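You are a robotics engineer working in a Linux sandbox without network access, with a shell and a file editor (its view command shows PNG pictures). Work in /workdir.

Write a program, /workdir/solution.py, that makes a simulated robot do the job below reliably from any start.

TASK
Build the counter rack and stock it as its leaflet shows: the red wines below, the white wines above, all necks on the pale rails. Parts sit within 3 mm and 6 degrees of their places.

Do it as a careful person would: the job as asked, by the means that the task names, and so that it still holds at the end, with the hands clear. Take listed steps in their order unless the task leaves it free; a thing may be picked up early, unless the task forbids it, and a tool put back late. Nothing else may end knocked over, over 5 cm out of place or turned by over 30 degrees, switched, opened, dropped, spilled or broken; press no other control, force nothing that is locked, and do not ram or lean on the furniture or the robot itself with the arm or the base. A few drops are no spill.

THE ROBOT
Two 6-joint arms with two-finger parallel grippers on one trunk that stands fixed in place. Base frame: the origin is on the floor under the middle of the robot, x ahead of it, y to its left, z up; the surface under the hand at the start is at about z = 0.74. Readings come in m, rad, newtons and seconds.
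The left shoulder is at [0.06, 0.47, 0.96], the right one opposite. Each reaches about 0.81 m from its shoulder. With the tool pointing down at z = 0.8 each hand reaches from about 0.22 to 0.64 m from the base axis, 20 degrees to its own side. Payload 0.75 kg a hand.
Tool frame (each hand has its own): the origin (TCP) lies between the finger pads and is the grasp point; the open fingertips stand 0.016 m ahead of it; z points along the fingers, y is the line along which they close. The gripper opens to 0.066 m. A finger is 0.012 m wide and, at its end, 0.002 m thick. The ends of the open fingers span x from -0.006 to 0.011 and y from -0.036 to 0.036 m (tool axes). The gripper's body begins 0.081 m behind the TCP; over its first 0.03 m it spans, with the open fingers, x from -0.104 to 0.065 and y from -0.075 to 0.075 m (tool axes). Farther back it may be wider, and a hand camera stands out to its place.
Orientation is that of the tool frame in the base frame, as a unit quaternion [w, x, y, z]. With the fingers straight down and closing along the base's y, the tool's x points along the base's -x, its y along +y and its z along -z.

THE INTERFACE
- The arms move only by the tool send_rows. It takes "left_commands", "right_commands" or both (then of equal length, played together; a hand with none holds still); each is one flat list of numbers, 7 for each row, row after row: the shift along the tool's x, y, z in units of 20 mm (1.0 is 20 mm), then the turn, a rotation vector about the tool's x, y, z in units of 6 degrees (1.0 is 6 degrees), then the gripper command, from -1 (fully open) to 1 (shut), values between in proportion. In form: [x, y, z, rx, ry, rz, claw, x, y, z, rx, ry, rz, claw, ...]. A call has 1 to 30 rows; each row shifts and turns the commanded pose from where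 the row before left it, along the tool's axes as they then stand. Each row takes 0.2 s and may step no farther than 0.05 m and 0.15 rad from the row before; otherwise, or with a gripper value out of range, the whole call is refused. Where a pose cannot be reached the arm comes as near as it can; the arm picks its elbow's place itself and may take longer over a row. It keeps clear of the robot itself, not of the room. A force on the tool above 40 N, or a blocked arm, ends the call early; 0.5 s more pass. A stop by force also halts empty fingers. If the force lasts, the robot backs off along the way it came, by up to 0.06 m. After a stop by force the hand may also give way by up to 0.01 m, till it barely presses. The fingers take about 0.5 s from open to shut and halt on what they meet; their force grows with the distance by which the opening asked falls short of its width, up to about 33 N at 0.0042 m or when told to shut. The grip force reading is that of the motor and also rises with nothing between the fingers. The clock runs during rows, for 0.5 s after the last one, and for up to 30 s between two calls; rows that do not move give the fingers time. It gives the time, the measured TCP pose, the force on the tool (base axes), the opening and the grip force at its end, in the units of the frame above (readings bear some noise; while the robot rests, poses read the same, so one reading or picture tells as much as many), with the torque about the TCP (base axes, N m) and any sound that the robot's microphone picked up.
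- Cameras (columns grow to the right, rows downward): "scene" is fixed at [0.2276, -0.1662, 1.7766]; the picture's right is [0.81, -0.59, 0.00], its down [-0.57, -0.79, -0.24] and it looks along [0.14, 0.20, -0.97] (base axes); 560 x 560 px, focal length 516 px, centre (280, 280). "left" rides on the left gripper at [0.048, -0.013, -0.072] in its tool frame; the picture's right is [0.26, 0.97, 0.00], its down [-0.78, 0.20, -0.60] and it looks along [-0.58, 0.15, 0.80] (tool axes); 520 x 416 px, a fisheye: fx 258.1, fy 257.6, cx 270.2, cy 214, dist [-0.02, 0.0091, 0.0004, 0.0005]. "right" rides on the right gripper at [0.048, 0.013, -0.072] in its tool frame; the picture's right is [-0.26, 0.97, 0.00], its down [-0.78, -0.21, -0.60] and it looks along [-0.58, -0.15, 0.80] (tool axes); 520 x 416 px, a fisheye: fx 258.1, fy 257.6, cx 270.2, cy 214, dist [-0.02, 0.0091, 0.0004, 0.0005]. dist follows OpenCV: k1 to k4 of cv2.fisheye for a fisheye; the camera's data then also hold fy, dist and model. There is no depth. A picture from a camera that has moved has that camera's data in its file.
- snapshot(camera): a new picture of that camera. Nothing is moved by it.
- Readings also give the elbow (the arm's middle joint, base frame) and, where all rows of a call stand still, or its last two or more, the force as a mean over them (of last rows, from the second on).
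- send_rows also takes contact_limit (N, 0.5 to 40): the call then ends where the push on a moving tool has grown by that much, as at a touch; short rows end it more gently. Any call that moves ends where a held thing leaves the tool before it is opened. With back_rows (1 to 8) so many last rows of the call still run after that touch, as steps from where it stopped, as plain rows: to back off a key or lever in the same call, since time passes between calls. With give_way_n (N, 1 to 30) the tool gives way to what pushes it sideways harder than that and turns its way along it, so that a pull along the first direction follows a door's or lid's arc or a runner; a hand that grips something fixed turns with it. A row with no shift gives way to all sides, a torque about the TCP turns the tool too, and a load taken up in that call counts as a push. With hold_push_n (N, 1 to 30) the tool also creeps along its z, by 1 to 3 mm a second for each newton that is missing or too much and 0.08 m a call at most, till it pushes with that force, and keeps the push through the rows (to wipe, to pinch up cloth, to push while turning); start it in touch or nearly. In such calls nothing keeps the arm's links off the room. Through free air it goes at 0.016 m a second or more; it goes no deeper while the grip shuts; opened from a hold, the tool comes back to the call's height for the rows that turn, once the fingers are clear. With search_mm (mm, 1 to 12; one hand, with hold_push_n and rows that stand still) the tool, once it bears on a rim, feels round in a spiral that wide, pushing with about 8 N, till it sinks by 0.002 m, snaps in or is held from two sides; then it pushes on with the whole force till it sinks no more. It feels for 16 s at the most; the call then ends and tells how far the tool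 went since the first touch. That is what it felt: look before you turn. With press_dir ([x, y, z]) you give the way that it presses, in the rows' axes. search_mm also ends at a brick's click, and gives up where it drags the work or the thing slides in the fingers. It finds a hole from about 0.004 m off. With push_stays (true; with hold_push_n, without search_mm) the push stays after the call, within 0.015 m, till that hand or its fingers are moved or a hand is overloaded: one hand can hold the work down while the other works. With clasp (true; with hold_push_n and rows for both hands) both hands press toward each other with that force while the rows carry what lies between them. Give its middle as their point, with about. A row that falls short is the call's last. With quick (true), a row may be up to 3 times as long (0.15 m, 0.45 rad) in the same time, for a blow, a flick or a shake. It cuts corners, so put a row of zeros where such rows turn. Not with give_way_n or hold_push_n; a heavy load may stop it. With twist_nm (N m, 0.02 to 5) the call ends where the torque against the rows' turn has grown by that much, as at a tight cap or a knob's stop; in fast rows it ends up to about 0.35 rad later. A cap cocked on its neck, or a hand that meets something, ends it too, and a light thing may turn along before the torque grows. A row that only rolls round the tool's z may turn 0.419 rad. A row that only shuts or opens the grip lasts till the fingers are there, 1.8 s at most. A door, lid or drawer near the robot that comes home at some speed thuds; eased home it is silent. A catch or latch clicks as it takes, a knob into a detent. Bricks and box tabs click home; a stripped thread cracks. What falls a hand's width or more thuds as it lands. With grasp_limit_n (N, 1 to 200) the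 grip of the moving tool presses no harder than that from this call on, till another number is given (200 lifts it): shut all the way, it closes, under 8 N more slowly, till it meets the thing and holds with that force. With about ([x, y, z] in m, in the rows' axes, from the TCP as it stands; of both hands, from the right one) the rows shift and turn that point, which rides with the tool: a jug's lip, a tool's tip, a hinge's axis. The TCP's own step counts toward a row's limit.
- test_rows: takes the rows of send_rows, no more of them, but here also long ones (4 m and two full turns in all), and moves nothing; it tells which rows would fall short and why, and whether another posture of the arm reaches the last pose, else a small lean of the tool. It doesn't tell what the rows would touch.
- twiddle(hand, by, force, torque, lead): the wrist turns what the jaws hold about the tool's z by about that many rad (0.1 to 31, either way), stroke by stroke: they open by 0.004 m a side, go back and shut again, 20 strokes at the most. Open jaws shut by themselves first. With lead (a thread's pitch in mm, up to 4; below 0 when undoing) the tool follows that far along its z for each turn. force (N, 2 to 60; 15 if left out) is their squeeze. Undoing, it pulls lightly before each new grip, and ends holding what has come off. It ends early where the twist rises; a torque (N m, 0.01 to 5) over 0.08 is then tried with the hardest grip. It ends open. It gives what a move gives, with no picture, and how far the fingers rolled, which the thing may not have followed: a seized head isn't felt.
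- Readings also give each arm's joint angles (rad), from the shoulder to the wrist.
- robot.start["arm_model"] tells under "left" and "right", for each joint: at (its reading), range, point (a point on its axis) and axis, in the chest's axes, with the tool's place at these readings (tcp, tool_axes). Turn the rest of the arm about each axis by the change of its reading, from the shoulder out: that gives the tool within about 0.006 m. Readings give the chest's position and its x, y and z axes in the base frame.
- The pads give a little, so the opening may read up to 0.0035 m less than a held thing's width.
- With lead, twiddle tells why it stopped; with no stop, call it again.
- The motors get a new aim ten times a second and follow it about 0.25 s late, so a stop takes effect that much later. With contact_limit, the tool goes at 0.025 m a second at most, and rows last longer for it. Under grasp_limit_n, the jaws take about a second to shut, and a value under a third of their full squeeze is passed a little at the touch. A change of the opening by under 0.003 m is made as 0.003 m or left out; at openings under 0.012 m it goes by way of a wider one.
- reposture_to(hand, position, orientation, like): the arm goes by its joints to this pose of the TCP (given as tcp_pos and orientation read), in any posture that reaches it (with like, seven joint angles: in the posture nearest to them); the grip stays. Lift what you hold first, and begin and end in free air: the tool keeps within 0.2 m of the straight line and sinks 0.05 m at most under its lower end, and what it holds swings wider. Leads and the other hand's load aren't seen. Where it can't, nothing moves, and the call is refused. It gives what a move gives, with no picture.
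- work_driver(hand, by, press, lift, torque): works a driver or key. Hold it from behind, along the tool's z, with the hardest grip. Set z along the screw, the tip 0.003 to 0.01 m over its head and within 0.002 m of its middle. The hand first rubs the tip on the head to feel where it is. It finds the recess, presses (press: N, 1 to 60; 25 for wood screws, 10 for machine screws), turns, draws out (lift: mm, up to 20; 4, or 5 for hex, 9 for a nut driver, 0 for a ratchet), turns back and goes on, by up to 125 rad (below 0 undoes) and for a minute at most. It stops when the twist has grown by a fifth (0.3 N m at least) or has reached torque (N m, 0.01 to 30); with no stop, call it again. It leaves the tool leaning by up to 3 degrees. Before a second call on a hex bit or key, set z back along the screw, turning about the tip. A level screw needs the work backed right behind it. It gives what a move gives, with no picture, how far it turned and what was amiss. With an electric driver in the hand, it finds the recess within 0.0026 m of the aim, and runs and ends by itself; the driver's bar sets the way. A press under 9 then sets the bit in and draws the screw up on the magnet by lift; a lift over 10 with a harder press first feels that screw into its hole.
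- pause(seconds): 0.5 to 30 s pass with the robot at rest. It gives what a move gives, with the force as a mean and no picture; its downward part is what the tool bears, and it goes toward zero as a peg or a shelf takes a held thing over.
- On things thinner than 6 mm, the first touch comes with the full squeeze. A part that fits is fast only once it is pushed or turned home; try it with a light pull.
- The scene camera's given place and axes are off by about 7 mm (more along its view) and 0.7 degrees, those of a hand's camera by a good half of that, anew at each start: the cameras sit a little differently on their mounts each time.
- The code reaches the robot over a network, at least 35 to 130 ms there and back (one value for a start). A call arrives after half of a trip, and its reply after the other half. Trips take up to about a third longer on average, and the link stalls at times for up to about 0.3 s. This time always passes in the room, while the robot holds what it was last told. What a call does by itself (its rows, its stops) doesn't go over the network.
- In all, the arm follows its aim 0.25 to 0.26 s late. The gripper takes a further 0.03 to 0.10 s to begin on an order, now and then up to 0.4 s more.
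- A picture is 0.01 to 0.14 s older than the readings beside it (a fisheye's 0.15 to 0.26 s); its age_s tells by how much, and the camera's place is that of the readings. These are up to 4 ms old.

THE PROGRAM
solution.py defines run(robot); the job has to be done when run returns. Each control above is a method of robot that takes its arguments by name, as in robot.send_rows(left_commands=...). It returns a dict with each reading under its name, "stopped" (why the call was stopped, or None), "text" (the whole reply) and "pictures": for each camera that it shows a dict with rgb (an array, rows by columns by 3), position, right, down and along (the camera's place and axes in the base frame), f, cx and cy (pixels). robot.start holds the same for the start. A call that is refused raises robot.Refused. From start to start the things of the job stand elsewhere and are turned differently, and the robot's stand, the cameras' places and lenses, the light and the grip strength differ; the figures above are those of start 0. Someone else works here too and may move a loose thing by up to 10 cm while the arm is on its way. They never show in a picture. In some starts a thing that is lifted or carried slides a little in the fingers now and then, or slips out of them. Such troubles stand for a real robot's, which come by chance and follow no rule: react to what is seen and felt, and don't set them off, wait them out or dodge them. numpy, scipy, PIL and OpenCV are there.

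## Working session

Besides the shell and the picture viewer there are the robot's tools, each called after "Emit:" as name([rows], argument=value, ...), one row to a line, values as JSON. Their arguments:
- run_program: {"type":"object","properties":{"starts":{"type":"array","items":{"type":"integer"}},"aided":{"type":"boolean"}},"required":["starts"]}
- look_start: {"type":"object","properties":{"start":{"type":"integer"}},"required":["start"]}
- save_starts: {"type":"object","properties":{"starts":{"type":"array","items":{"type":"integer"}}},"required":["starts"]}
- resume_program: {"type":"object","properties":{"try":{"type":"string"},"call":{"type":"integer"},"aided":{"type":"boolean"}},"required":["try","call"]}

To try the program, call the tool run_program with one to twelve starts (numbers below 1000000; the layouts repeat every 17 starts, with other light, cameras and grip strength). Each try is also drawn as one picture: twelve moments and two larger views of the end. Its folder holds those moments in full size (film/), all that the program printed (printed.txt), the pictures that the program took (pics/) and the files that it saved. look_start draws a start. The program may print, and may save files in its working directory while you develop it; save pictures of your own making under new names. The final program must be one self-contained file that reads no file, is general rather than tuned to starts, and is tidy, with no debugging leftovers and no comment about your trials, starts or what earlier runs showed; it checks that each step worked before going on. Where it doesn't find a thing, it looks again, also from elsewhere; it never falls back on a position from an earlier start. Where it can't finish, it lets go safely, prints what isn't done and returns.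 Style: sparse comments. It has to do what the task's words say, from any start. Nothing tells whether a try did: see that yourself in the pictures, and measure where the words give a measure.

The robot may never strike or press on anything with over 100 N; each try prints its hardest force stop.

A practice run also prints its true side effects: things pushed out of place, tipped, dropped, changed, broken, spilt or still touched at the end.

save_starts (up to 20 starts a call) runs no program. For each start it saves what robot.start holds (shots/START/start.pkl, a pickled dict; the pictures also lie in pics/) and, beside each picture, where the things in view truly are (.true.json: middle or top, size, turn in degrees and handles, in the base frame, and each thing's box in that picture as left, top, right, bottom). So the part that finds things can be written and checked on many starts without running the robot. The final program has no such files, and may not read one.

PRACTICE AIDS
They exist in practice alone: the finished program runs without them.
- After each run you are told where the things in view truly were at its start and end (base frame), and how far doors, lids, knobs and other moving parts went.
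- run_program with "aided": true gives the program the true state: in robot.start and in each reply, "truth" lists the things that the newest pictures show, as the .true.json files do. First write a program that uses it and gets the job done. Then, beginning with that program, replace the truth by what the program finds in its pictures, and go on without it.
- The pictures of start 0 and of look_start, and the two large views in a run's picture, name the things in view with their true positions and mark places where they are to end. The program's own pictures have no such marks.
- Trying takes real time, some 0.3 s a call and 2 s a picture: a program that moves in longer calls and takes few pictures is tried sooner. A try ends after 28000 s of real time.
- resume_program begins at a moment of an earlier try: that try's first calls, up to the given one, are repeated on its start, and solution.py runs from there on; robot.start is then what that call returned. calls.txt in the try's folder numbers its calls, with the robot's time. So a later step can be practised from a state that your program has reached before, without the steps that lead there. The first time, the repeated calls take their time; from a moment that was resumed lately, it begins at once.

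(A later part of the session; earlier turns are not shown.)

```bash
cd /workdir && cat dev/src/60_plan.py
```

```text
# ---------------------------------------------------------------- choosing how to take and set down

HOVER = 55 * MM
BOTTLE_BALANCE = -18 * MM


class Grips:
    """Ways to hold a part: the tool's frames in the part's frame, with their widths and costs."""

    def __init__(self, rows):
        self.frames, self.widths, self.costs = (np.array(column) for column in zip(*rows))


def pinch(point, closing, approach, depth):
    """The tool's frame with the point between the pads, by the depth ahead of the TCP."""
    x = np.cross(closing, approach)
    return frame(point - depth * approach - PAD_X * x, np.c_[x, closing, approach])


def post_grips():
    for tilt, z in itertools.product(range(-90, 91, 6), (5, 17)):
        blind = np.exp(-((tilt - 31) / 14) ** 2)
        yield (pinch(z * MM * EZ, EY, ry(tilt * DEG) @ -EZ, (12 if abs(tilt) > 40 else 8) * MM), 2 * POST_R,
               min(((tilt + 12) / 40) ** 2, 3) + blind + (z > 5))


def bottle_grips():
    for tilt, roll, side in itertools.product(range(-48, 49, 6), range(-36, 37, 4), (1, -1)):
        R = rz(roll * DEG) @ ry(tilt * DEG)
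        yield (pinch(BOTTLE_BALANCE * EZ, R @ EY * side, R @ EX, (4 if abs(roll) < 22 else 7.5) * MM), 2 * BOTTLE_R,
               (tilt / 35) ** 2 + (roll / 20) ** 2)


def rail_grips():
    for face, y, tilt, side in itertools.product(range(4), (0, -74, 74, -90, 90), range(-54, 55, 9), (1, -1)):
        R = ry(face * np.pi / 2) @ rx(tilt * DEG)
        yield (pinch(y * MM * EY + 2 * MM * ry(face * np.pi / 2) @ EZ, R @ EX * side, R @ -EZ, 9 * MM),
               2 * RAIL_HALF[2 * (face % 2)], (tilt / 35) ** 2 + (y / 60) ** 2)


GRIPS = {"post": Grips(post_grips())}
GRIPS.update(dict.fromkeys(BOTTLES, Grips(bottle_grips())))
GRIPS.update(dict.fromkeys(RAILS, Grips(rail_grips())))
HULL = hand_points(0.04)[cv2.convexHull(hand_points(0.04)[:, [0, 2]].astype(np.float32), returnPoints=False)[:, 0]]


def opening_for(width):
    return min(width + 13 * MM, FULL_WIDTH - 2 * MM)


def way_out(T):
    """The direction nearest to straight up in which open fingers leave a part."""
    return unit(EZ - T[2, 1] * T[:3, 1])


def alike(kind, purpose):
    """Turns of a part that serve as well to take, seat, lay down or hand over, with their costs."""
    if kind == "post":
        return [(rz(a * DEG) @ rx(end), 0) for a in range(0, 360, 8) for end in (0, np.pi)]
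    if kind in BOTTLES:
        return [(rz(a * DEG), 7 * (abs(a) > 5) + abs(a) / 4) for a in ((0,) if purpose == "take" else range(-28, 29, 4))]
    if purpose in ("take", "lay"):
        return [(ry(a * DEG), (a / 12) ** 2) for a in range(-28, 29, 7)]
    return [(np.eye(3), 0)] + [(rz(np.pi), 0)] * (purpose == "seat")


class Stance:
    """A part in one place, and what it costs each arm to have its hand on it there."""

    def __init__(self, cell, part, T, purpose, grips=None, things=None):
        self.part, self.T = part, T
        self.grips = grips or GRIPS[part.kind]
        self.things = things or cell.things(part)
        turns, costs = zip(*alike(part.kind, purpose))
        self.variants = T @ frames([np.zeros(3)], turns)
        if purpose == "lay":
            self.variants[:, 2, 3] += (part.shape.skin @ T[2, :3]).min() - (part.shape.skin @ self.variants[:, 2, :3].T).min(0)
        self.tools = self.variants[:, None] @ self.grips.frames
        heights = self.tools[..., 2, :3] @ HULL.T + self.tools[..., 2, 3:]
        fair = (self.tools[..., 2, 2] < -0.35) & (heights.min(-1) > TABLE_Z)
        extra = np.array(costs)[:, None] + sum(4 * np.exp(-(((self.tools - failed) * (2, 2, 2, 15)) ** 2).sum((2, 3)))
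                                               for failed in cell.shunned)
        self.checked = np.zeros(fair.shape, bool)
        self.costs = {}
        for arm in cell.arms:
            self.costs[arm] = np.full(fair.shape, np.inf)
            if fair.any():
                self.costs[arm][fair] = arm.strain(self.tools[fair], part.kind in BOTTLES)
            self.costs[arm] += extra

    def check(self, k, n):
        """Adds the cost of coming close to other things."""
        T = self.tools[k, n]
        P = apply(T, hand_points(opening_for(self.grips.widths[n])))
        body = np.arange(len(P)) >= 2 * len(FINGER_POINTS)
        around, below = clearance(P + np.array([0, 0.4, 0.8])[:, None, None] * HOVER * way_out(T), self.things)
        own = Thing(self.part.kind, self.T).distance(P[body])
        room = np.array([(around[:, ~body].min() - 2.5 * MM) / 0.004, (below[:, ~body].min() + 1 * MM) / 0.0035,
                         (min(around[:, body].min(), below[:, body].min(), own.min()) - 6 * MM) / 0.008])
        self.checked[k, n] = True
        for costs in self.costs.values():
            costs[k, n] += 3 * np.exp(-room).sum() if room.min() > 0 else np.inf


def best_grip(arm, stances):
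    """The cheapest grip that serves the arm in all the stances: its cost, its number and the variant in each."""
    for _ in range(900):
        total = stances[0].grips.costs + sum(stance.costs[arm].min(0) for stance in stances)
        n = total.argmin()
        variants = [stance.costs[arm][:, n].argmin() for stance in stances]
        unchecked = [(stance, k) for stance, k in zip(stances, variants) if not stance.checked[k, n]]
        if total[n] == np.inf or not unchecked:
            return total[n], n, variants
        unchecked[0][0].check(unchecked[0][1], n)
    return np.inf, n, variants


class Move:
    """The best way for one of the arms to hold a part through all the stances."""

    def __init__(self, arms, *stances):
        (self.cost, n, variants), self.arm = min(((best_grip(arm, stances), arm) for arm in arms), key=lambda option: option[0][0])
        first, last = stances[0], stances[-1]
        self.part, self.grip, self.width = first.part, first.grips.frames[n], first.grips.widths[n]
        self.approach = inv(first.T) @ first.tools[variants[0], n]
        self.stop, self.end = last.T, last.variants[variants[-1]]


def free_places(cell, part, things, aloft, count):
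    """Poses clear of the things: on the board or in its holders, or else aloft between the arms."""
    rng = np.random.default_rng(cell.surveys)
    R = LYING if part.kind not in RAILS else np.eye(3) if abs(part.axis[2]) > 0.7 else levelled(part)
    poses = [cell.board.T @ frame(at + PIN_END * EZ) for at in BLOCKS if part.kind == "post"]
    poses = [T for T in poses if clearance(apply(T, part.shape.skin), things)[0].min() > 20 * MM]
    for x, y, z, yaw, roll in rng.uniform(-1, 1, (3000, 5)):
        T = frame(cell.board.p + BOARD_HALF * (x, y, 0) - (part.shape.skin @ R[2]).min() * EZ, rz(np.pi * yaw) @ R)
        if aloft:
            T = frame((0.36 + 0.08 * x, 0.12 * y, 0.92 + 0.04 * z), rz(np.pi * yaw) @ ry(np.pi * roll / 2))
        P = apply(T, part.shape.skin[::3])
        around, below = clearance(P + 2 * MM * EZ, things)
        on_board = (np.abs(local(cell.board.T, P)[:, :2]) < BOARD_HALF[:2] - 5 * MM).all()
        if around.min() > 22 * MM and below.min() > 1.5 * MM and (aloft or on_board):
            poses.append(T)
            if len(poses) >= count:
                break
    return poses
```

```bash
cd /workdir && cat dev/src/50_cell.py
```

```text
# ---------------------------------------------------------------- what stands where

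KIT = ["red", "red", "white", "white", "pale", "dark"] + ["post"] * 4
# Where a hand looks from: x and y (to its own side) from the board's middle, its turn and its tilt.
STATIONS = ((-0.1, 0.1, -40, -5), (0.06, 0.12, -30, 20), (0.08, 0.32, 0, 15), (-0.05, 0.33, -15, -10))
YAWS = np.arange(-45, 45, 3) * DEG


def clearance(P, things):
    """How far each point is from the parts, and from the board, the table and the robot's platform."""
    below = np.minimum(P[..., 2] - TABLE_Z, np.maximum(P[..., 0] - PLATFORM[0], P[..., 2] - PLATFORM[1]))
    around = np.ones(P.shape[:-1])
    for thing in things:
        near = (np.abs(local(thing.T, P)) < thing.shape.half + 40 * MM).all(-1)
        if near.any():
            gaps = below if thing.kind == "board" else around
            gaps[near] = np.minimum(gaps[near], thing.distance(P[near]) - 5 * MM * (thing.kind in ("leaflet", "hand")))
    return around, below


def levelled(thing):
    """Its turn as it would rest on a flat top."""
    R = thing.T[:3, :3]
    if isinstance(thing.shape, Turned) and abs(R[2, 2]) < 0.7:
        return rz(np.arctan2(R[1, 2], R[0, 2])) @ LYING
    k = np.abs(R[2]).argmax()
    return swing(R[:, k] * np.sign(R[2, k]), EZ) @ R


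class Cell:
    """The robot's picture of the work place. Its frame is tied to the work board."""

    def __init__(self, robot):
        self.robot = robot
        self.arms = [Arm(robot, "left"), Arm(robot, "right")]
        self.board = self.base = self.leaflet = self.scene_pose = None
        self.parts, self.shunned = [], []
        self.surveys = 0

    def things(self, but=None):
        return [thing for thing in [self.board, self.base, self.leaflet] + self.parts if thing and thing is not but]

    def other(self, arm):
        return self.arms[arm is self.arms[0]]

    def other_hand(self, arm):
        other = self.other(arm)
        return Thing("hand", other.rough_pose(other.q), Hand(other.width))

    def snapshot(self, camera):
        return View(self.robot.snapshot(camera=camera)["pictures"][camera])

    def without_arms(self, view):
        for arm in self.arms:
            for P in arm.limbs(arm.q):
                view.cover(view.usable, P, 4)
        return view

    @staticmethod
    def without_fingers(view, arm):
        for side in (1, -1):
            view.cover(view.usable, apply(view.T @ inv(arm.mount), (FINGER_POINTS + arm.width / 2 * EY) * (1, side, 1)), 3)
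        return view

    def park(self, arm):
        turn = rz(0.8 * arm.side)
        q = arm.chain.solve(frame(arm.chain.shoulder + turn @ (0.27, 0, 0.08), turn @ DOWN))
        if np.abs(arm.q - q).max() > 0.1:
            if self.parts:
                self.route(arm, arm.pose_at(q))
            else:
                arm.sweep([q])

    def route(self, arm, goal):
        """Takes the hand to the pose by the lowest clear way."""
        start, last = arm.T, arm.joints_for(goal)
        things = self.things(arm.held) + [self.other_hand(arm)]
        P = hand_points(max(arm.width, arm.opening))[::2]
        if arm.held:
            P = np.vstack([P, apply(arm.hold, arm.held.shape.skin[::3])])
        options = []
        for height in min(start[2, 3], goal[2, 3]) + np.arange(0, 0.28, 0.025):
            stations = [arm.joints_for(arm.within_reach(shifted(T, (height - T[2, 3]) * EZ)))
                        for T in (start, goal) if height > T[2, 3] + 5 * MM] + [last]
            path = np.vstack([np.linspace(a, b, int(np.abs(b - a).max() / 0.04) + 2) for a, b in zip([arm.q] + stations, stations)])
            points = apply(np.array([arm.rough_pose(q) for q in path]), P)
            gaps = np.minimum(*clearance(points, things)).min(1)
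            wanted = np.min([gaps[end] - 2 * MM + 0.3 * norm(points - points[end]).max(1) for end in (0, -1)], 0)
            options.append(((gaps - np.minimum(wanted, 25 * MM)).min(), stations))
            if options[-1][0] >= 0:
                break
        spare, stations = max(options, key=lambda option: option[0])
        if spare < -15 * MM:
            raise Trouble("no clear way for the %s arm" % arm.name)
        arm.sweep(stations)

    def slack_of(self, thing):
        if thing is self.base:
            return spread((0.5, 0.5, 0.1), (0.02, 0.02, 0.2))
        if thing is self.leaflet:
            return spread((2, 2, 1), (0.1, 0.4, 0.5))
        return spread((0.5, 0.5, 0.2), 0.2) if thing.seat else rest_spread(thing, self.board, 1.2)

    def tidy(self, thing):
        """Corrects a measured pose by what bears the thing: its seat or a flat top."""
        if thing.seat:
            T = self.base.T @ thing.seat.pose
            thing.T = shifted(T, local(T, thing.p)[2] * T[:3, 2] * (thing.kind in BOTTLES))
        elif thing is not self.leaflet:
            T = frame(thing.p, levelled(thing))
            P = apply(T, thing.shape.skin)
            floor = ground(self.board, P[P[:, 2] < P[:, 2].min() + 3 * MM])
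            T = shifted(T, (floor.max() - P[:, 2].min()) * EZ)
            change = norm(T[:3, 3] - thing.p) + thing.shape.half.max() * angle(thing.axis, Thing(thing.kind, T).axis)
            if np.ptp(floor) == 0 and change < 3.5 * MM and (thing.kind not in RAILS or norm(twist(T, thing.T)[3:]) < 6 * DEG):
                thing.T = T

    def register(self, arm, view, q, travel, focus=None, doubt=None):
        """Fits a hand's picture to the things, and learns from it where they and the tool are.

        The thing in focus, standing or held, may be off by the spread doubt.
        Gives each thing's share of matched edges and their number.
        """
        T, C = arm.calibration.predict(q, arm.load, travel)
        pivot, standing, screens = T[:3, 3], self.things(arm.held), [self.other_hand(arm)]
        trials = []
        for seed, widen in enumerate((1.0, 1.5, 2.5, 4.0)):
            copies = {thing: Thing(thing.kind, thing.T) for thing in standing}
            fingers = Thing("fingers", T, Fingers(arm.width))
            riding = [(fingers, np.zeros((6, 6)))]
            if arm.held:
                held = Thing(arm.held.kind, T @ arm.hold)
                S = doubt if focus is arm.held else spread((0.6, 0.2, 0.6), (0.4, 0.8, 0.4), T[:3, :3])
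                riding.append((held, levered(S * widen ** 1.7, held.p - apply(T, PAD))))
            riders = [thing for thing, _ in riding]
            view.T, S = T @ arm.mount, 1.4 * widen * root(C)
            for scale in (1, 0.3) if norm(S[:3]).max() > 8 * MM else (1,):
                back = -hunt([view], list(copies.values()), riders + screens, scale * S, pivot, seed)
                for thing in riders + [view]:
                    thing.T = twisted(thing.T, back, pivot)
            loose = [(copies[thing], doubt * widen if thing is focus else self.slack_of(thing)) for thing in standing[1:]]
            for thing, S_thing in [pair for pair in loose if pair[0] is copies.get(focus)] + riding[1:]:
                others = [other for other in riders + screens + list(copies.values()) if other is not thing]
                thing.T = twisted(thing.T, hunt([view], [thing], others, S_thing, thing.p, seed))
            marks, covariances = fit([view], [copies[self.board]], loose, riding, screens, S, pivot, reaches=(5, 3, 2))
            if arm.held:
                copies[arm.held] = held
            marks = {thing: marks[copy] for thing, copy in copies.items()}
            shares, counts = np.array([marks[thing] for thing in standing]).T
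            grades = [shares @ counts / (counts.sum() + 10)] + [marks[thing][0] for thing in {focus, arm.held} if thing]
            trials.append((sum(grades) - 0.04 * seed, marks, copies, view.T, covariances[0]))
            if min(grades) > 0.46:
                break
        _, marks, copies, view.T, C = max(trials, key=lambda trial: trial[0])
        shares, counts = np.array([marks[thing] for thing in standing]).T
        if shares @ counts < 0.22 * (counts.sum() + 30):
            return None
        tool = view.T @ inv(arm.mount)
        arm.calibration.add(q, arm.load, travel, tool, C)
        for thing, copy in copies.items():
            if marks[thing][0] > 0.3:
                thing.T = copy.T
                if thing is arm.held:
                    arm.hold = inv(tool) @ copy.T
        for thing in standing[1:]:
            self.tidy(thing)
        return marks

    def look(self, arm, focus=None, doubt=None):
        """Makes sure that the thing in focus and the held one are where they are thought to be."""
        marks = self.register(arm, self.snapshot(arm.name), arm.q, arm.travel, focus, doubt)
        if marks is None:
            raise Trouble("the %s hand's picture does not match the work place" % arm.name)
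        for thing in (focus, arm.held):
            if thing and marks[thing][0] < 0.3:
                raise Trouble("the %s part is not where it should be" % thing.kind)
        return marks

    def find_board(self):
        pictures = self.robot.start["pictures"]
        views = [self.without_arms(View(pictures["scene"]))]
        views += [self.without_fingers(View(pictures[arm.name]), arm) for arm in self.arms]
        for arm in self.arms:
            self.park(arm)
        views += [self.without_arms(self.snapshot("scene"))] * 2
        places = grid(np.arange(0.28, 0.66, 0.015), np.arange(-0.35, 0.355, 0.015), [BOARD_Z])
        T = find_sheet(views, felt_tone, BOARD_HALF, frames(places, [rz(a) for a in YAWS]), 0.5)
        near = frames(grid(*[np.arange(-48, 49, 4) * MM] * 2, [0]), [rz(a) for a in np.arange(-6, 7) * DEG])
        seen = find_sheet([views[0], views[-1]], felt_tone, BOARD_HALF, T @ near)
        self.board = Thing("board", frame((T[:3, 3] + seen[:3, 3]) / 2, seen[:3, :3]))
        self.base = Thing("base", self.board.T @ frame(BASE_X * EX))
        self.scene_pose = self.board.T @ inv(seen) @ views[0].T

    def overview(self):
        """The scene camera's picture, if it can be matched to the board."""
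        view = self.without_arms(self.snapshot("scene"))
        fixed, pivot = [self.board, self.base], self.board.p
        S = spread((8, 8, 15), (0.7, 0.7, 2))
        options = []
        for seed in range(4):
            view.T = self.scene_pose
            view.T = twisted(view.T, -hunt([view], fixed, self.parts, S * (0.2, 1, 1, 2)[seed], pivot, seed), pivot)
            marks, _ = fit([view], fixed, blockers=self.parts, camera=S, pivot=pivot)
            options.append((sum(share * min(count / 60, 1) for share, count in marks.values()), view.T))
        grade, view.T = max(options, key=lambda option: option[0])
        if grade < 0.8:
            return []
        self.scene_pose = view.T
        return [view]

    def tour(self, arm):
        """The hand's pictures of its side of the board; each survey looks from other places."""
        rng = np.random.default_rng(self.surveys)
        shots = []
        for station in STATIONS:
            x, y, turn, tilt = station + min(self.surveys, 1) * rng.uniform(-1, 1, 4) * (0.04, 0.04, 25, 6)
            T = arm.within_reach(frame(self.board.p + (x, arm.side * y, 0.23), rz(arm.side * turn * DEG) @ ry(-tilt * DEG) @ DOWN))
            if self.parts:
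                self.route(arm, T)
            else:
                arm.sweep([arm.joints_for(T)])
            shots.append((self.snapshot(arm.name), arm.q, arm.travel))
        if not arm.calibration.records:
            arm.mount = find_mount([view for view, _, _ in shots], arm.mount, arm.width)
        views = []
        for shot in shots + shots:
            if shot[0] not in views and self.register(arm, *shot):
                views.append(shot[0])
        self.park(arm)
        return [self.without_fingers(view, arm) for view in views]

    def survey(self):
        """Measures every known part anew and searches for the missing ones."""
        for arm in self.arms:
            self.park(arm)
        views = [view for arm in self.arms for view in self.tour(arm)]
        self.surveys += 1
        if not views:
            raise Trouble("the work board with the rack's base is not in sight")
        views = self.overview() + views
        if not self.leaflet:
            places = grid(np.arange(0.55, 0.95, 0.01), np.arange(-0.35, 0.355, 0.015), [TABLE_Z + LEAFLET_HALF[0] * np.sin(LEAFLET_LEAN)])
            self.leaflet = Thing("leaflet", find_sheet(views, paper_tone, LEAFLET_HALF, frames(places, [rz(a) @ ry(-LEAFLET_LEAN) for a in YAWS[5:-4]])))
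            S = spread((8, 8, 2), (0.1, 0.5, 2))
            self.leaflet.T = twisted(self.leaflet.T, hunt(views, [self.leaflet], [], S, self.leaflet.p))
            fit(views, [], [(self.leaflet, S)])
        marks, _ = fit(views, self.things()[:3], [(part, rest_spread(part, self.board, 1.5)) for part in self.parts])
        self.parts = [part for part in self.parts if marks[part][0] > 0.35
                      or part.seat and (marks[part][0] > 0.15 or marks[part][1] < 40)]
        missing = list(KIT)
        for part in self.parts:
            missing.remove(part.kind)
        self.parts += Search(views, self.board, self.things()[1:]).find(missing)
```

```bash
cd /workdir && cat dev/src/40_arm.py dev/src/10_geom.py dev/src/20_shapes.py
```

```text
# ---------------------------------------------------------------- the arms

UPPER_ARM, FOREARM, TOOL = np.array([0.0595, 0, 0.3]), 0.3, 0.1998
LOW = np.array([-3.05, -1.81, 0.24, -3.05, -1.83, -3.05])
HIGH = np.array([3.05, 1.22, 3.1, 3.05, 2.19, 3.05])
DOWN = np.diag([-1.0, 1.0, -1.0])
OFFSET_SPREAD = np.array([0.03, 0.015, 0.02, 0.055, 0.025, 0.085])
SHIFT_SPREAD = np.array([16, 16, 5]) * MM


class Trouble(Exception):
    """A step did not work."""


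class Chain:
    """An arm's nominal kinematics. Angles are signed alike for both arms."""

    def __init__(self, shoulder):
        self.shoulder = shoulder

    def links(self, q):
        turret = rz(q[0])
        upper = turret @ ry(q[1])
        fore = upper @ ry(q[2])
        rolled = fore @ rz(q[3])
        R = rolled @ ry(q[4]) @ rz(q[5])
        elbow = self.shoulder + upper @ UPPER_ARM
        wrist = elbow + FOREARM * fore[:, 2]
        axes = np.array([EZ, turret[:, 1], turret[:, 1], fore[:, 2], rolled[:, 1], R[:, 2]])
        return frame(wrist + TOOL * R[:, 2], R), axes, np.array([self.shoulder, self.shoulder, elbow, wrist, wrist, wrist])

    def pose(self, q):
        return self.links(q)[0]

    def jacobian(self, q):
        T, axes, points = self.links(q)
        return np.c_[np.cross(axes, T[:3, 3] - points), axes].T

    def solve(self, T):
        """Joint angles for one pose or many, elbow up; the arm points at what is out of reach."""
        w = T[..., :3, 3] - TOOL * T[..., :3, 2] - self.shoulder
        upper, crook = norm(UPPER_ARM), np.arctan2(UPPER_ARM[0], UPPER_ARM[2])
        bend = np.arccos(np.clip((norm(w) ** 2 - upper ** 2 - FOREARM ** 2) / (2 * upper * FOREARM), -1, 1))
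        waist = np.arctan2(w[..., 1], w[..., 0])
        lean = (np.arctan2(norm(w[..., :2]), w[..., 2]) - crook
                - np.arctan2(FOREARM * np.sin(bend), upper + FOREARM * np.cos(bend)))
        fore = Rotation.from_euler("ZY", np.stack([waist, lean + bend + crook], -1).reshape(-1, 2)).as_matrix()
        M = fore.reshape(*waist.shape, 3, 3).swapaxes(-1, -2) @ T[..., :3, :3]
        return np.stack([waist, lean, bend + crook, np.arctan2(M[..., 1, 2], M[..., 0, 2]),
                         np.arccos(np.clip(M[..., 2, 2], -1, 1)), np.arctan2(M[..., 2, 1], -M[..., 2, 0])], -1)


def wrapped(a):
    return (a + np.pi) % (2 * np.pi) - np.pi


class Calibration:
    """Learns from the hand's pictures where the tool truly is at given joint readings.

    Joint offsets, sag and the placing of the arm are linear terms; a smooth field over the postures
    and the play of the last moves take up the rest.
    """

    def __init__(self, chain):
        self.chain = chain
        self.offsets, self.shift = np.zeros(6), np.zeros(3)
        self.records = []
        self.rest = np.zeros(6)

    def terms(self, q, load):
        q = q + self.offsets
        T, J = self.chain.pose(q), self.chain.jacobian(q)
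        sag = J[2] * [0, 0.02, 0.05, 0.05, 0.06, 0]
        return T, J, np.c_[J * OFFSET_SPREAD, np.eye(6, 3) * SHIFT_SPREAD, J * sag, J * sag * 0.6 * load,
                           spread(0.7, 0.3, T[:3, :3])]

    def kernel(self, a, b):
        """Covariance of the pose errors of two lists of (readings, travel so far, jacobian, terms)."""
        (qa, ta, Ja, Fa), (qb, tb, Jb, Fb) = ([np.array(part) for part in zip(*side)] for side in (a, b))
        near = np.exp(-0.5 * (((qa[:, None] - qb) / [0.5, 0.4, 0.6, 0.8, 0.6, 1.5]) ** 2).sum(-1))
        recent = np.exp(-np.abs(ta[:, None] - tb) / 0.25)
        Ja, Jb = (J.reshape(-1, 6) * [1, 1, 1.3, 2.2, 2, 2.2] for J in (Ja, Jb))
        return (Fa.reshape(len(Ja), -1) @ Fb.reshape(len(Jb), -1).T
                + Ja @ Jb.T * np.kron(0.003 ** 2 * near + 0.0014 ** 2 * recent, np.ones((6, 6))))

    def add(self, q, load, travel, T, C):
        self.records.append((q, load, travel, T, 4 * C + spread(0.2, 0.06) ** 2))
        if len(self.records) > 36:
            postures = np.array([record[0] for record in self.records])
            del self.records[(norm(np.diff(postures, axis=0))[:-3] + 0.002 * np.arange(33)).argmin()]
        for again in (True, False) if len(self.records) > 4 else (True, True, False):
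            self.known, misses = [], []
            for q, load, travel, T, _ in self.records:
                nominal, J, F = self.terms(q, load)
                self.known.append((q, travel, J, F))
                misses.append(twist(nominal, T) + J @ self.offsets)
            K = self.kernel(self.known, self.known)
            for i, record in enumerate(self.records):
                K[6 * i:6 * i + 6, 6 * i:6 * i + 6] += record[4]
            self.inverse = np.linalg.inv(K)
            self.weights = self.inverse @ np.concatenate(misses)
            if again:
                learnt = np.vstack([F for *_, F in self.known]).T @ self.weights
                self.offsets, self.shift = OFFSET_SPREAD * learnt[:6], SHIFT_SPREAD * learnt[6:9]
        self.rest = self.records[-1][4] @ self.weights[-6:]

    def predict(self, q, load, travel):
        """The tool's pose and its covariance."""
        nominal, J, F = self.terms(q, load)
        here = [(q, travel, J, F)]
        C = self.kernel(here, here)
        if not self.records:
            return nominal, C
        k = self.kernel(here, self.known)
        rest = self.rest * np.exp(-abs(travel - self.records[-1][2]) / 0.4)
        return twisted(nominal, k @ self.weights - J @ self.offsets + rest), C - k @ self.inverse @ k.T


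class Drive:
    """Learns how far the soft joints stay from their commands.

    The terms, six each: the unknown start of the commanded pose, a steady offset, the arm's weight,
    a load's weight, friction, and a passing rest.
    """

    def __init__(self, chain):
        self.chain = chain
        self.x = np.r_[np.zeros(12), np.array([0, 42, 5, 20, 20, 0, 0, 16, 12, 20, 20, 0]) * 1e-3, np.ones(6), np.zeros(6)]
        self.P = np.diag(np.r_[np.zeros(6), 1, 4, 5, 2, 3, 1, 0, 10, 12, 20, 20, 0, 0, 6, 8, 15, 15, 0, [200] * 6, [3] * 6] * 1e-3) ** 2
        self.origin = None

    def restart(self, q, shift_mm, turn_deg):
        self.origin = self.chain.pose(q)[:3, 3]
        self.x[:6] = self.P[:6] = self.P[:, :6] = 0
        self.P[:6, :6] = spread(shift_mm, turn_deg) ** 2

    def terms(self, q, way, load):
        J = self.chain.jacobian(q)
        start = np.linalg.solve(J.T @ J + 1e-4 * np.eye(6), J.T @ levered(np.eye(6), self.chain.pose(q)[:3, 3] - self.origin))
        friction = np.array([2.5, 3 + 22 * abs(J[2, 1]) + load, 7 + load, 3.5, 4, 3.2]) * 1e-3
        return np.hstack([start] + [np.diag(d) for d in (np.ones(6), -J[2], -J[2] * load, -way * friction, np.ones(6))])

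    def trail(self, q, way, load):
        """Reading less command for joints that have come this way (1 or -1), or rest in between."""
        return self.terms(q, way, load) @ self.x

    def learn(self, q, way, load, trail, sliding, travel):
        keep = np.r_[np.ones(30), [np.exp(-travel / 0.5 - 0.03)] * 6]
        self.x, self.P = keep * self.x, self.P * np.outer(keep, keep) + np.diag(1 - keep ** 2) * 0.003 ** 2
        H = self.terms(q, way, load)[sliding]
        miss = trail[sliding] - H @ self.x
        S = H @ self.P @ H.T + np.eye(len(H)) * (0.003 + 0.003 * min(travel, 1)) ** 2
        gain = np.linalg.solve(S + np.diag(np.maximum(miss ** 2 / 9 - np.diag(S), 0)), H @ self.P).T
        self.x, self.P = self.x + gain @ miss, self.P - gain @ H @ self.P


class Arm:
    def __init__(self, robot, name):
        self.robot, self.name = robot, name
        self.side = 1 if name == "left" else -1
        start = robot.start
        chest = frame(start["chest position"], np.array(start["chest axes"]).T)
        self.chain = Chain(apply(chest, start["arm_model"][name]["point"][1]))
        self.calibration = Calibration(self.chain)
        self.q, self.travel = None, 0.0
        self.read(start)
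        self.drive = Drive(self.chain)
        self.drive.restart(self.q, 3, 0.5)
        self.aim = self.q - self.drive.trail(self.q, 0, 0)
        self.opening = self.width
        self.held = self.hold = self.grasp = None
        w, x, y, z = start[name + "_orientation"]
        tool = frame(start[name + "_tcp_pos"], Rotation.from_quat([x, y, z, w]).as_matrix())
        self.mount = inv(tool) @ View(start["pictures"][name]).T

    def read(self, reply):
        q = np.array(reply[self.name + "_joint angles"])[[0, 1, 3, 4, 5, 6]] * [-self.side, 1, 1, -self.side, 1, -self.side]
        if self.q is not None:
            self.travel += norm(q - self.q)
        self.q, self.width = q, reply[self.name + "_grip_width"]

    @property
    def load(self):
        return float(self.held is not None and self.held.kind in BOTTLES)

    @property
    def emptied(self):
        return self.held is not None and self.width < 0.4 * self.grasp

    def pose_at(self, q):
        return self.calibration.predict(q, self.load, self.travel + norm(q - self.q))[0]

    @property
    def T(self):
        return self.pose_at(self.q)

    def rough_pose(self, q):
        return shifted(self.chain.pose(q + self.calibration.offsets), self.calibration.shift)

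    def rough_joints(self, T):
        return wrapped(self.chain.solve(frame(-self.calibration.shift) @ T) - self.calibration.offsets)

    def joints_for(self, T):
        q = self.rough_joints(T)
        for _ in range(3):
            J = self.chain.jacobian(q + self.calibration.offsets)
            q = q + np.linalg.solve(J.T @ J + 1e-5 * np.eye(6), J.T @ twist(self.pose_at(q), T))
        return q

    def strain(self, T, load):
        """How awkward the poses are for the arm; infinite if out of reach.

        With a load on a nearly straight arm, the joints' friction alone reads as an overload.
        """
        q = self.rough_joints(T)
        room = np.stack([(HIGH[1] - 0.02 - q[..., 1]) / 0.06, (q[..., 2] - 0.55 - 0.35 * load) / 0.14, (2.6 - q[..., 2]) / 0.15,
                         (q[..., 4] - 0.2) / 0.15, (2.1 - q[..., 4]) / 0.1, (2.0 - np.abs(q[..., 3])) / 0.3,
                         (2.9 - np.abs(q[..., 5])) / 0.1, (1.7 - np.abs(q[..., 0])) / 0.1], -1)
        cost = 2 * np.exp(-np.maximum(room, 0)).sum(-1) + 0.1 * q[..., 3] ** 2 + 0.03 * q[..., 5] ** 2
        return np.where(room.min(-1) > 0, cost, np.inf)

    def within_reach(self, T):
        """The pose, drawn toward the shoulder as far as need be."""
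        inward = unit((self.chain.shoulder - T[:3, 3] + TOOL * T[:3, 2]) * (1, 1, 0))
        options = np.array([shifted(T, d * inward) for d in np.arange(0, 0.3, 0.01)])
        return options[(self.strain(options, self.load) + 0.15 * np.arange(30)).argmin()]

    def limbs(self, q):
        """Clouds of points whose hulls hold the turret, the upper arm, the forearm and the hand."""
        T, _, joints = self.chain.links(q + self.calibration.offsets)
        ball = 55 * MM * unit(grid(*[[-1.0, 0, 1]] * 3))
        ends = (joints[0] - 0.12 * EZ, joints[0], joints[2], joints[3])
        clouds = [np.vstack([a + ball, b + ball]) for a, b in zip(ends, ends[1:])] + [apply(T, hand_points(self.width))]
        return [P + self.calibration.shift for P in clouds]

    def send(self, aims):
        """Plays commanded joint angles, one row for each."""
        rows = []
        T = self.chain.pose(self.aim)
        claw = float(np.clip(1 - 2 * self.opening / FULL_WIDTH, -1, 1))
        for aim in aims:
            goal = self.chain.pose(aim)
            d = twist(T, goal)
            count = int(max(norm(d[:3]) / 0.048, norm(d[3:]) / 0.145)) + 1
            for _ in range(count):
                R = T[:3, :3]
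                rows += [*(R.T @ d[:3] / count / 0.02), *(R.T @ d[3:] / count / (6 * DEG)), claw]
                T = twisted(T, d / count)
        for i in range(0, len(rows), 210):
            reply = self.robot.send_rows(**{self.name + "_commands": [float(v) for v in rows[i:i + 210]]})
            self.read(reply)
            if reply["stopped"]:
                self.aim = self.q.copy()
                self.drive.restart(self.q, 6, 1.2)
                raise Trouble("the %s arm was stopped: %s" % (self.name, reply["stopped"]))
        self.aim = np.array(aims[-1])
        if self.emptied:
            raise Trouble("the %s part has slipped out" % self.held.kind)

    def follow(self, path, rest=1, free=True):
        """Takes the joints along the path of readings, leading each by its friction."""
        middle, forward = (self.drive.trail(self.q, way, self.load) for way in (0, 1))
        way = np.clip((self.q - self.aim - middle) / (forward - middle), -1, 1)
        anchor, before, aims = self.q.copy(), self.q.copy(), []
        for q in path:
            going = np.abs(q - anchor) > 0.0012
            way = np.where(going, np.sign(q - anchor), 0.7 * way)
            anchor[going] = q[going]
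            aims.append(np.clip(q - self.drive.trail(q, way, self.load), LOW, HIGH))
        self.send(aims + aims[-1:] * rest)
        if free:
            sliding = (np.abs(way) == 1) | (np.abs(self.q - path[-1]) > 0.004)
            way = np.where(np.abs(way) == 1, way, np.sign(self.q - before))
            self.drive.learn(self.q, way, self.load, self.q - self.aim, sliding, norm(self.q - before))

    def glide(self, T, step=8 * MM, **options):
        """A straight, slow move of the tool."""
        start, goal = self.T, self.joints_for(T)
        d = twist(start, T)
        count = int(max(norm(d[:3]) / step, norm(d[3:]) / (6 * step))) + 1
        shares = np.arange(1, count + 1) / count
        ends = wrapped(self.q - self.rough_joints(start)), wrapped(goal - self.rough_joints(T))
        path = [self.rough_joints(between(start, T, s)) + (1 - s) * ends[0] + s * ends[1] for s in shares]
        if np.abs(np.diff([self.q] + path, axis=0)).max() > 0.6:
            raise Trouble("no straight way for the %s arm" % self.name)
        self.follow(path, **options)

    def sweep(self, stations):
        """A move in joint space through the stations, eased at both ends and slow where it carries at a stretch."""
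        path = np.vstack([np.linspace(a, b, 12) for a, b in zip([self.q] + stations, stations)])
        places = np.array([self.chain.pose(q)[:3, 3] for q in path])
        lengths = np.maximum(norm(np.diff(places, axis=0)) / 0.035, np.abs(np.diff(path, axis=0)).max(1) / 0.1) + 1e-6
        if self.held:
            lengths *= 1 + 4 * np.clip((0.9 + 0.3 * self.load - path[1:, 2]) / 0.2, 0, 1)
        marks = np.r_[0, np.cumsum(lengths)]
        count = int(marks[-1]) + 3
        pace = np.minimum(np.minimum(np.arange(1, count + 1), np.arange(count, 0, -1)), 2.5)
        self.follow(np.array([np.interp(np.cumsum(pace) / pace.sum() * marks[-1], marks, column) for column in path.T]).T, rest=2)

    def settle(self, T, points, tolerance, tries=4):
        """Nudges the tool till its points are where the pose T has them. The last bit falls to the wrist."""
        points = np.atleast_2d(points)
        for attempt in range(tries + 1):
< truncated lines 305-326 >
...ertools

import cv2
import numpy as np
from scipy.spatial.transform import Rotation

MM = 0.001
DEG = np.pi / 180
EX, EY, EZ = np.eye(3)


# ---------------------------------------------------------------- geometry

def rx(a):
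    c, s = np.cos(a), np.sin(a)
    return np.array([[1, 0, 0], [0, c, -s], [0, s, c]])


def ry(a):
    c, s = np.cos(a), np.sin(a)
    return np.array([[c, 0, s], [0, 1, 0], [-s, 0, c]])


def rz(a):
    c, s = np.cos(a), np.sin(a)
    return np.array([[c, -s, 0], [s, c, 0], [0, 0, 1]])


def rot(vector):
    return cv2.Rodrigues(np.array(vector, float))[0]


def rotvec(R):
    return Rotation.from_matrix(R).as_rotvec()


def norm(v):
    return np.linalg.norm(v, axis=-1)


def unit(v):
    return v / (norm(v)[..., None] + 1e-12)


def angle(a, b):
    return np.arccos(np.clip(unit(a) @ unit(b), -1, 1))


def swing(a, b):
    """The least turn that takes direction a to direction b."""
    return rot(unit(np.cross(a, b)) * angle(a, b))


def frame(p=(0, 0, 0), R=np.eye(3)):
    T = np.eye(4)
    T[:3, :3], T[:3, 3] = R, p
    return T


def frames(places, turns):
    """Every turn at every place."""
    T = np.tile(np.eye(4), (len(turns), len(places), 1, 1))
    T[..., :3, 3], T[..., :3, :3] = places, np.array(turns)[:, None]
    return T.reshape(-1, 4, 4)


def grid(*axes):
    return np.stack(np.meshgrid(*axes), -1).reshape(-1, len(axes))


def inv(T):
    return frame(-T[:3, :3].T @ T[:3, 3], T[:3, :3].T)


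def apply(T, P):
    """Points of the frame T (or of each of several frames) in the room."""
    return np.asarray(P, float) @ T[..., :3, :3].swapaxes(-1, -2) + (T[:3, 3] if T.ndim == 2 else T[..., None, :3, 3])


def local(T, P):
    return (np.asarray(P, float) - T[:3, 3]) @ T[:3, :3]


def shifted(T, step):
    return frame(T[:3, 3] + step, T[:3, :3])


def twisted(T, d, pivot=None):
    """T shifted by d[:3] and turned by d[3:] about the pivot (its own origin if none)."""
    pivot = T[:3, 3] if pivot is None else pivot
    R = rot(d[3:])
    return frame(pivot + R @ (T[:3, 3] - pivot) + d[:3], R @ T[:3, :3])


def twist(A, B):
    """The shift and turn that take frame A to frame B."""
    return np.r_[B[:3, 3] - A[:3, 3], rotvec(B[:3, :3] @ A[:3, :3].T)]


def between(A, B, share):
    return twisted(A, twist(A, B) * share)


def spread(shift_mm, turn_deg, R=np.eye(3)):
    """Square root of a pose covariance, given along the axes R."""
    S = np.zeros((6, 6))
    S[:3, :3] = R * (np.ones(3) * shift_mm * MM)
    S[3:, 3:] = R * (np.ones(3) * turn_deg * DEG)
    return S


def levered(S, lever):
    """The spread of a pose that lies by the lever away from where S holds."""
    return np.r_[S[:3] + np.cross(S[3:].T, lever).T, S[3:]]


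def root(C):
    values, vectors = np.linalg.eigh(C)
    return vectors * np.sqrt(np.maximum(values, 0))


# ---------------------------------------------------------------- the parts

RAIL_HALF = np.array([11, 104, 14]) * MM
RAIL_X = 57.5 * MM
HOLE_Y, HOLE_R = 89 * MM, 5.65 * MM
NOTCH_Y = 36 * MM
PALE_NOTCH, DARK_NOTCH = (14.7 * MM, 19.7 * MM), (26.6 * MM, 20 * MM)  # radius, height of the centre
PLATE_HALF = np.array([75, 103.4, 6]) * MM
POST_R, POST_HALF = 8.9 * MM, 22.5 * MM
PIN_R, PIN_END = 4.95 * MM, 35.5 * MM
BOTTLE_R, BOTTLE_HALF, CAP_R, CAP_Z = 25.7 * MM, 93.6 * MM, 13.6 * MM, 52.4 * MM
GLASS = np.array([(-91, 25.7), (12, 25.7), (16, 25.35), (20, 24.5), (24, 22.85), (28, 20.7), (32, 17.8), (36, 15.35),
                  (40, 13.9), (44, 13.4), (52.4, 12.8)]) * MM  # height and radius
BOARD_HALF = np.array([164.5, 384.8, 4.7]) * MM
BLOCK_HALF = np.array([12.8, 12.8, 5.9]) * MM
LEAFLET_HALF, LEAFLET_LEAN = np.array([153, 210, 1]) * MM, 60 * DEG
TABLE_Z, BOARD_Z, BASE_X = 0.74, 0.75, -40 * MM
RAILS, BOTTLES = ("pale", "dark"), ("white", "red")
PLATFORM = (0.2, 0.835)  # front and top of the robot's own stand
BLOCKS = grid([-90, -10], [-160, 160], [0]) * MM
CRADLES = grid([-44], [-333, -245, 245, 333], [0]) * MM
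CHOCK_HALF, CHOCK_AT = np.array([35, 3.2, 2.5]) * MM, np.array([38.5, 19, 2.5]) * MM


def box_distance(P, half):
    q = np.abs(P) - half
    return norm(np.maximum(q, 0)) + np.minimum(q.max(-1), 0)


def rod_distance(P, radius, half):
    a, b = np.hypot(P[..., 0], P[..., 1]) - radius, np.abs(P[..., 2]) - half
    return np.hypot(np.maximum(a, 0), np.maximum(b, 0)) + np.minimum(np.maximum(a, b), 0)


def polyline(corners, step=3 * MM, dark=None):
    """Edge samples as rows of: point, step along the edge, direction to the darker side."""
    rows = []
    corners = np.asarray(corners, float)
    for a, b in zip(corners, corners[1:]):
        n = max(1, round(norm(b - a) / step + 0.017))
        P = a + (np.arange(n)[:, None] + 0.5) / n * (b - a)
        rows.append(np.c_[P, np.tile((b - a) / n, (n, 1)), np.tile(np.zeros(3) if dark is None else dark, (n, 1))])
    return np.vstack(rows)


def ring(centre, radius, n=24, hole=False):
    a = (np.arange(n) + 0.5) * 2 * np.pi / n
    out = np.c_[np.cos(a), np.sin(a), 0 * a]
    return np.c_[centre + radius * out, np.cross(EZ, out) * 2 * np.pi * radius / n, -out * hole]


def rectangle(half, z, step=3 * MM):
    return polyline([(x * half[0], y * half[1], z) for x, y in ((1, 1), (1, -1), (-1, -1), (-1, 1), (1, 1))], step)


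def moved(edges, step):
    return edges + np.r_[step, np.zeros(6)]


class Shape:
    half = None
    lines = np.zeros((0, 9))

    @property
    def skin(self):
        return self.lines[::2, :3]

    def distance(self, P):
        return box_distance(P, self.half)

    def edges(self, eye):
        return self.lines


class Box(Shape):
    def __init__(self, half, step=3 * MM, hole=False):
        self.half = np.asarray(half, float)
        self.lines = np.vstack([rectangle(half, half[2], step), rectangle(half, -half[2], step)]
                               + [ring(half[2] * EZ, HOLE_R, hole=True)] * hole)


class Rail(Shape):
    """Long along y, notches up."""

    def __init__(self, notch):
        self.half, self.notch = RAIL_HALF, notch
        (w, l, h), (r, zc) = RAIL_HALF, notch
        a = np.linspace(-1, 1, 13) * np.arccos((zc - h) / r)
        arcs = [(y + r * np.sin(t), zc - r * np.cos(t)) for y in (-NOTCH_Y, NOTCH_Y) for t in a]
        outline = [(-l, -h), (-l, h)] + arcs + [(l, h), (l, -h), (-l, -h)]
        across = [(y, z) for y, z in outline[:-1] if abs(z) > h - 1e-6]
        self.lines = np.vstack([polyline([(x, y, z) for y, z in outline]) for x in (-w, w)]
                               + [polyline([(-w, y, z), (w, y, z)]) for y, z in across]
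                               + [ring((0, y, z), HOLE_R, hole=True) for y in (-HOLE_Y, HOLE_Y) for z in (-h, h)])

    def distance(self, P):
        notch = self.notch[0] - np.hypot(np.abs(P[..., 1]) - NOTCH_Y, P[..., 2] - self.notch[1])
        return np.maximum(box_distance(P, self.half), notch)


class Turned(Shape):
    """A body of revolution about z, given by stretches of (z, radius)."""

    def __init__(self, stretches, rings):
        self.side = np.vstack([polyline([(r, 0, z) for z, r in s], 2.5 * MM) for s in stretches])
        self.lines = np.vstack([ring(z * EZ, r, n) for z, r, n in rings])

    @property
    def skin(self):
        return np.vstack([self.lines[:, :3]] + [self.side[::3, :3] @ rz(a) for a in np.arange(12) * np.pi / 6])

    def edges(self, eye):
        r, z, dr, dz = self.side[:, [0, 2, 3, 5]].T
        cos = (r - dr / dz * (z - eye[2])) / (np.hypot(eye[0], eye[1]) + 1e-9)
        rows = [self.lines]
        for sign in (1, -1):
            a = np.arctan2(eye[1], eye[0]) + sign * np.arccos(np.clip(cos, -1, 1))
            c, s = np.cos(a), np.sin(a)
            step = np.c_[dr * c, dr * s, dz] * np.where(np.abs(cos) < 1, 1, 1e-3)[:, None]
            rows.append(np.c_[r * c, r * s, z, step, np.zeros((len(r), 3))])
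        return np.vstack(rows)


class Post(Turned):
    def __init__(self):
        self.half = np.array([POST_R, POST_R, PIN_END])
        chamfer = 1 * MM
        super().__init__([[(-POST_HALF, POST_R), (POST_HALF, POST_R)]]
                         + [[(s * POST_HALF, PIN_R), (s * (PIN_END - chamfer), PIN_R)] for s in (-1, 1)],
                         [(s * POST_HALF, POST_R, 28) for s in (-1, 1)]
                         + [(s * PIN_END, PIN_R - chamfer, 16) for s in (-1, 1)])

    def distance(self, P):
        return np.minimum(rod_distance(P, POST_R, POST_HALF), rod_distance(P, PIN_R, PIN_END))


class Bottle(Turned):
    """Neck toward +z."""

    def __init__(self):
        self.half = np.array([BOTTLE_R, BOTTLE_R, BOTTLE_HALF])
        super().__init__([GLASS, [(CAP_Z, CAP_R), (BOTTLE_HALF - 1 * MM, CAP_R)]],
                         [(CAP_Z, CAP_R, 36), (BOTTLE_HALF, CAP_R - 0.8 * MM, 36), (*GLASS[0], 48),
                          (-BOTTLE_HALF, BOTTLE_R - 2.5 * MM, 48)])

    def distance(self, P):
        return rod_distance(P, np.interp(P[..., 2], *GLASS.T), BOTTLE_HALF)


class Group(Shape):
    def __init__(self, members):
        self.members = [(shape, np.array(at, float)) for shape, at in members]
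        self.half = np.max([np.abs(at) + shape.half for shape, at in self.members], 0)
        self.lines = np.vstack([moved(shape.lines, at) for shape, at in self.members])

    def distance(self, P):
        d = self.members[0][0].distance(P - self.members[0][1])
        for shape, at in self.members[1:]:
            near = np.abs(P[..., 1] - at[1]) - shape.half[1] < d
            d[near] = np.minimum(d[near], shape.distance(P[near] - at))
        return d


class Board(Group):
    """Origin in the middle of its top."""

    def __init__(self):
        block, chock = Box(BLOCK_HALF, hole=True), Box(CHOCK_HALF, 6 * MM)
        super().__init__([(Box(BOARD_HALF, 6 * MM), -BOARD_HALF[2] * EZ)]
                         + [(block, at + BLOCK_HALF[2] * EZ) for at in BLOCKS]
                         + [(chock, at + CHOCK_AT * (1, side, 1)) for at in CRADLES for side in (-1, 1)])


class Base(Group):
    """Origin in the middle of its underside, the dark rail toward +x."""

    def __init__(self):
        z = 2 * PLATE_HALF[2] + RAIL_HALF[2]
        super().__init__([(Box(PLATE_HALF), PLATE_HALF[2] * EZ),
                          (Rail(PALE_NOTCH), (-RAIL_X, 0, z)), (Rail(DARK_NOTCH), (RAIL_X, 0, z))])
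        self.lines = self.lines[self.distance(self.lines[:, :3] + 0.5 * MM * EZ) > -0.3 * MM]


SHAPES = {"board": Board(), "base": Base(), "post": Post(), "pale": Rail(PALE_NOTCH), "dark": Rail(DARK_NOTCH),
          "red": Bottle(), "white": Bottle(), "leaflet": Box(LEAFLET_HALF, 8 * MM)}


class Thing:
    def __init__(self, kind, T, shape=None):
        self.kind, self.T = kind, T
        self.shape = shape or SHAPES[kind]
        self.seat = None

    @property
    def p(self):
        return self.T[:3, 3]

    def distance(self, P):
        return self.shape.distance(local(self.T, P))

    @property
    def axis(self):
        return self.T[:3, self.shape.half.argmax()]

    def spine(self, share):
        """Points along that share of its length."""
        return self.p + np.outer(np.linspace(-share, share, 9), self.axis * self.shape.half.max())

    def edges(self, eye):
        rows = self.shape.edges(local(self.T, eye))
        return moved((rows.reshape(-1, 3, 3) @ self.T[:3, :3].T).reshape(-1, 9), self.p)

    def hides(self, P, eye):
        """Which of the points it hides from the eye."""
        A = local(self.T, P)
        D = local(self.T, eye) - A
        length = norm(D)
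        D = D / length[:, None] + 1e-9
        a, b = (-self.shape.half - A) / D, (self.shape.half - A) / D
        enter = np.maximum(np.minimum(a, b).max(1), 0)
        leave = np.minimum(np.maximum(a, b).min(1), length)
        hidden = leave > enter + 0.3 * MM
        if hidden.any():
            share = np.array([0.01, 0.04, 0.1, 0.18, 0.28, 0.39, 0.5, 0.61, 0.72, 0.83, 0.94])
            t = enter[hidden, None] + (leave - enter)[hidden, None] * share
            hidden[hidden] = self.shape.distance(A[hidden, None] + t[..., None] * D[hidden, None]).min(1) < -0.15 * MM
        return hidden


# ---------------------------------------------------------------- the hand

TIP_Z, PAD_X = 15.75 * MM, 3.5 * MM
PAD = np.array([PAD_X, 0, 8 * MM])
FULL_WIDTH = 66 * MM
# Cuts through a finger: z, x from and to, y from and to (counted from the pad's end).
FINGER = np.array([[-78, -22, 22, 7, 28], [-52, -26, 26, 6.8, 27], [-38, -20.4, 27, 5.5, 25], [-29, -17, 18, 4.6, 22],
                   [-12, -10.9, 14.4, 2.8, 14.5], [15.75, -0.75, 8.8, 0.1, 2.3]]).T * MM


def box_points(low, high, step):
    P = grid(*[np.linspace(a, b, int(np.ceil((b - a) / step)) + 1) for a, b in zip(low, high)])
    return P[(np.isclose(P, low) | np.isclose(P, high)).any(1)]


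class FingerOutline(Shape):
    """The edges of the dark fingers that the hand's camera sees, in the tool's frame."""

    def __init__(self, width):
        self.half = np.zeros(3)
        lines = (([(8.95, 2.65, 15), (14.38, 14.51, -12)], -EX), ([(-1.01, 0.1, 15), (-21.02, 5.68, -40)], EX),
                 ([(7.95, 0.12, 15.75), (0, 0.12, 15.75)], -EZ))
        self.lines = np.vstack([polyline((np.array(ends) * MM + width / 2 * EY) * (1, side, 1), 1.5 * MM, dark)
                                for ends, dark in lines for side in (1, -1)])


class Fingers(Shape):
    """Both fingers, a little swollen, as they block the view."""

    def __init__(self, width):
        self.width = width
        self.half = np.array([29 * MM, width / 2 + 30 * MM, 80 * MM])

    def distance(self, P):
        x, y, z = P[..., 0], np.abs(P[..., 1]) - self.width / 2, P[..., 2]
        x0, x1, y0, y1 = (np.interp(z, FINGER[0], row) for row in FINGER[1:])
        return np.max([x0 - x, x - x1, y0 - y, y - y1, z - TIP_Z], 0) - 1.1 * MM


def finger_points():
    cuts = []
    for z in TIP_Z - np.array([0, 4, 9, 15, 22, 30, 38, 46, 54, 62, 71, 81, 91]) * MM:
        x0, x1, y0, y1 = (np.interp(z, FINGER[0], row) for row in FINGER[1:])
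        P = np.array(list(itertools.product(np.linspace(x0, x1, 5), np.linspace(y0, y1, 3), [z])))
        cuts.append(np.delete(P, [4, 7, 10], 0))
    return np.vstack(cuts)


FINGER_POINTS = finger_points()
BODY = np.array([((-22, -76, -110), (22, 76, -76)), ((-32, -30, -135), (36, 30, -79)), ((36, -26, -95), (67, 26, -67)),
                 ((-112, -26, -140), (-50, 26, -92)), ((-36, -36, -235), (36, 36, -135))]) * MM
BODY_POINTS = np.vstack([box_points(*box, step * MM) for box, step in zip(BODY, (13, 17, 11, 16, 24))])


class Hand(Fingers):
    """A whole hand, as it stands in the way of the other one."""

    def __init__(self, width):
        super().__init__(width)
        self.half = np.abs(BODY).max((0, 1))

    def distance(self, P):
        return np.min([super().distance(P)] + [box_distance(P - (low + high) / 2, (high - low) / 2) for low, high in BODY], 0)


def hand_points(width):
    finger = FINGER_POINTS + width / 2 * EY
    return np.vstack([finger, finger * (1, -1, 1), BODY_POINTS])
```

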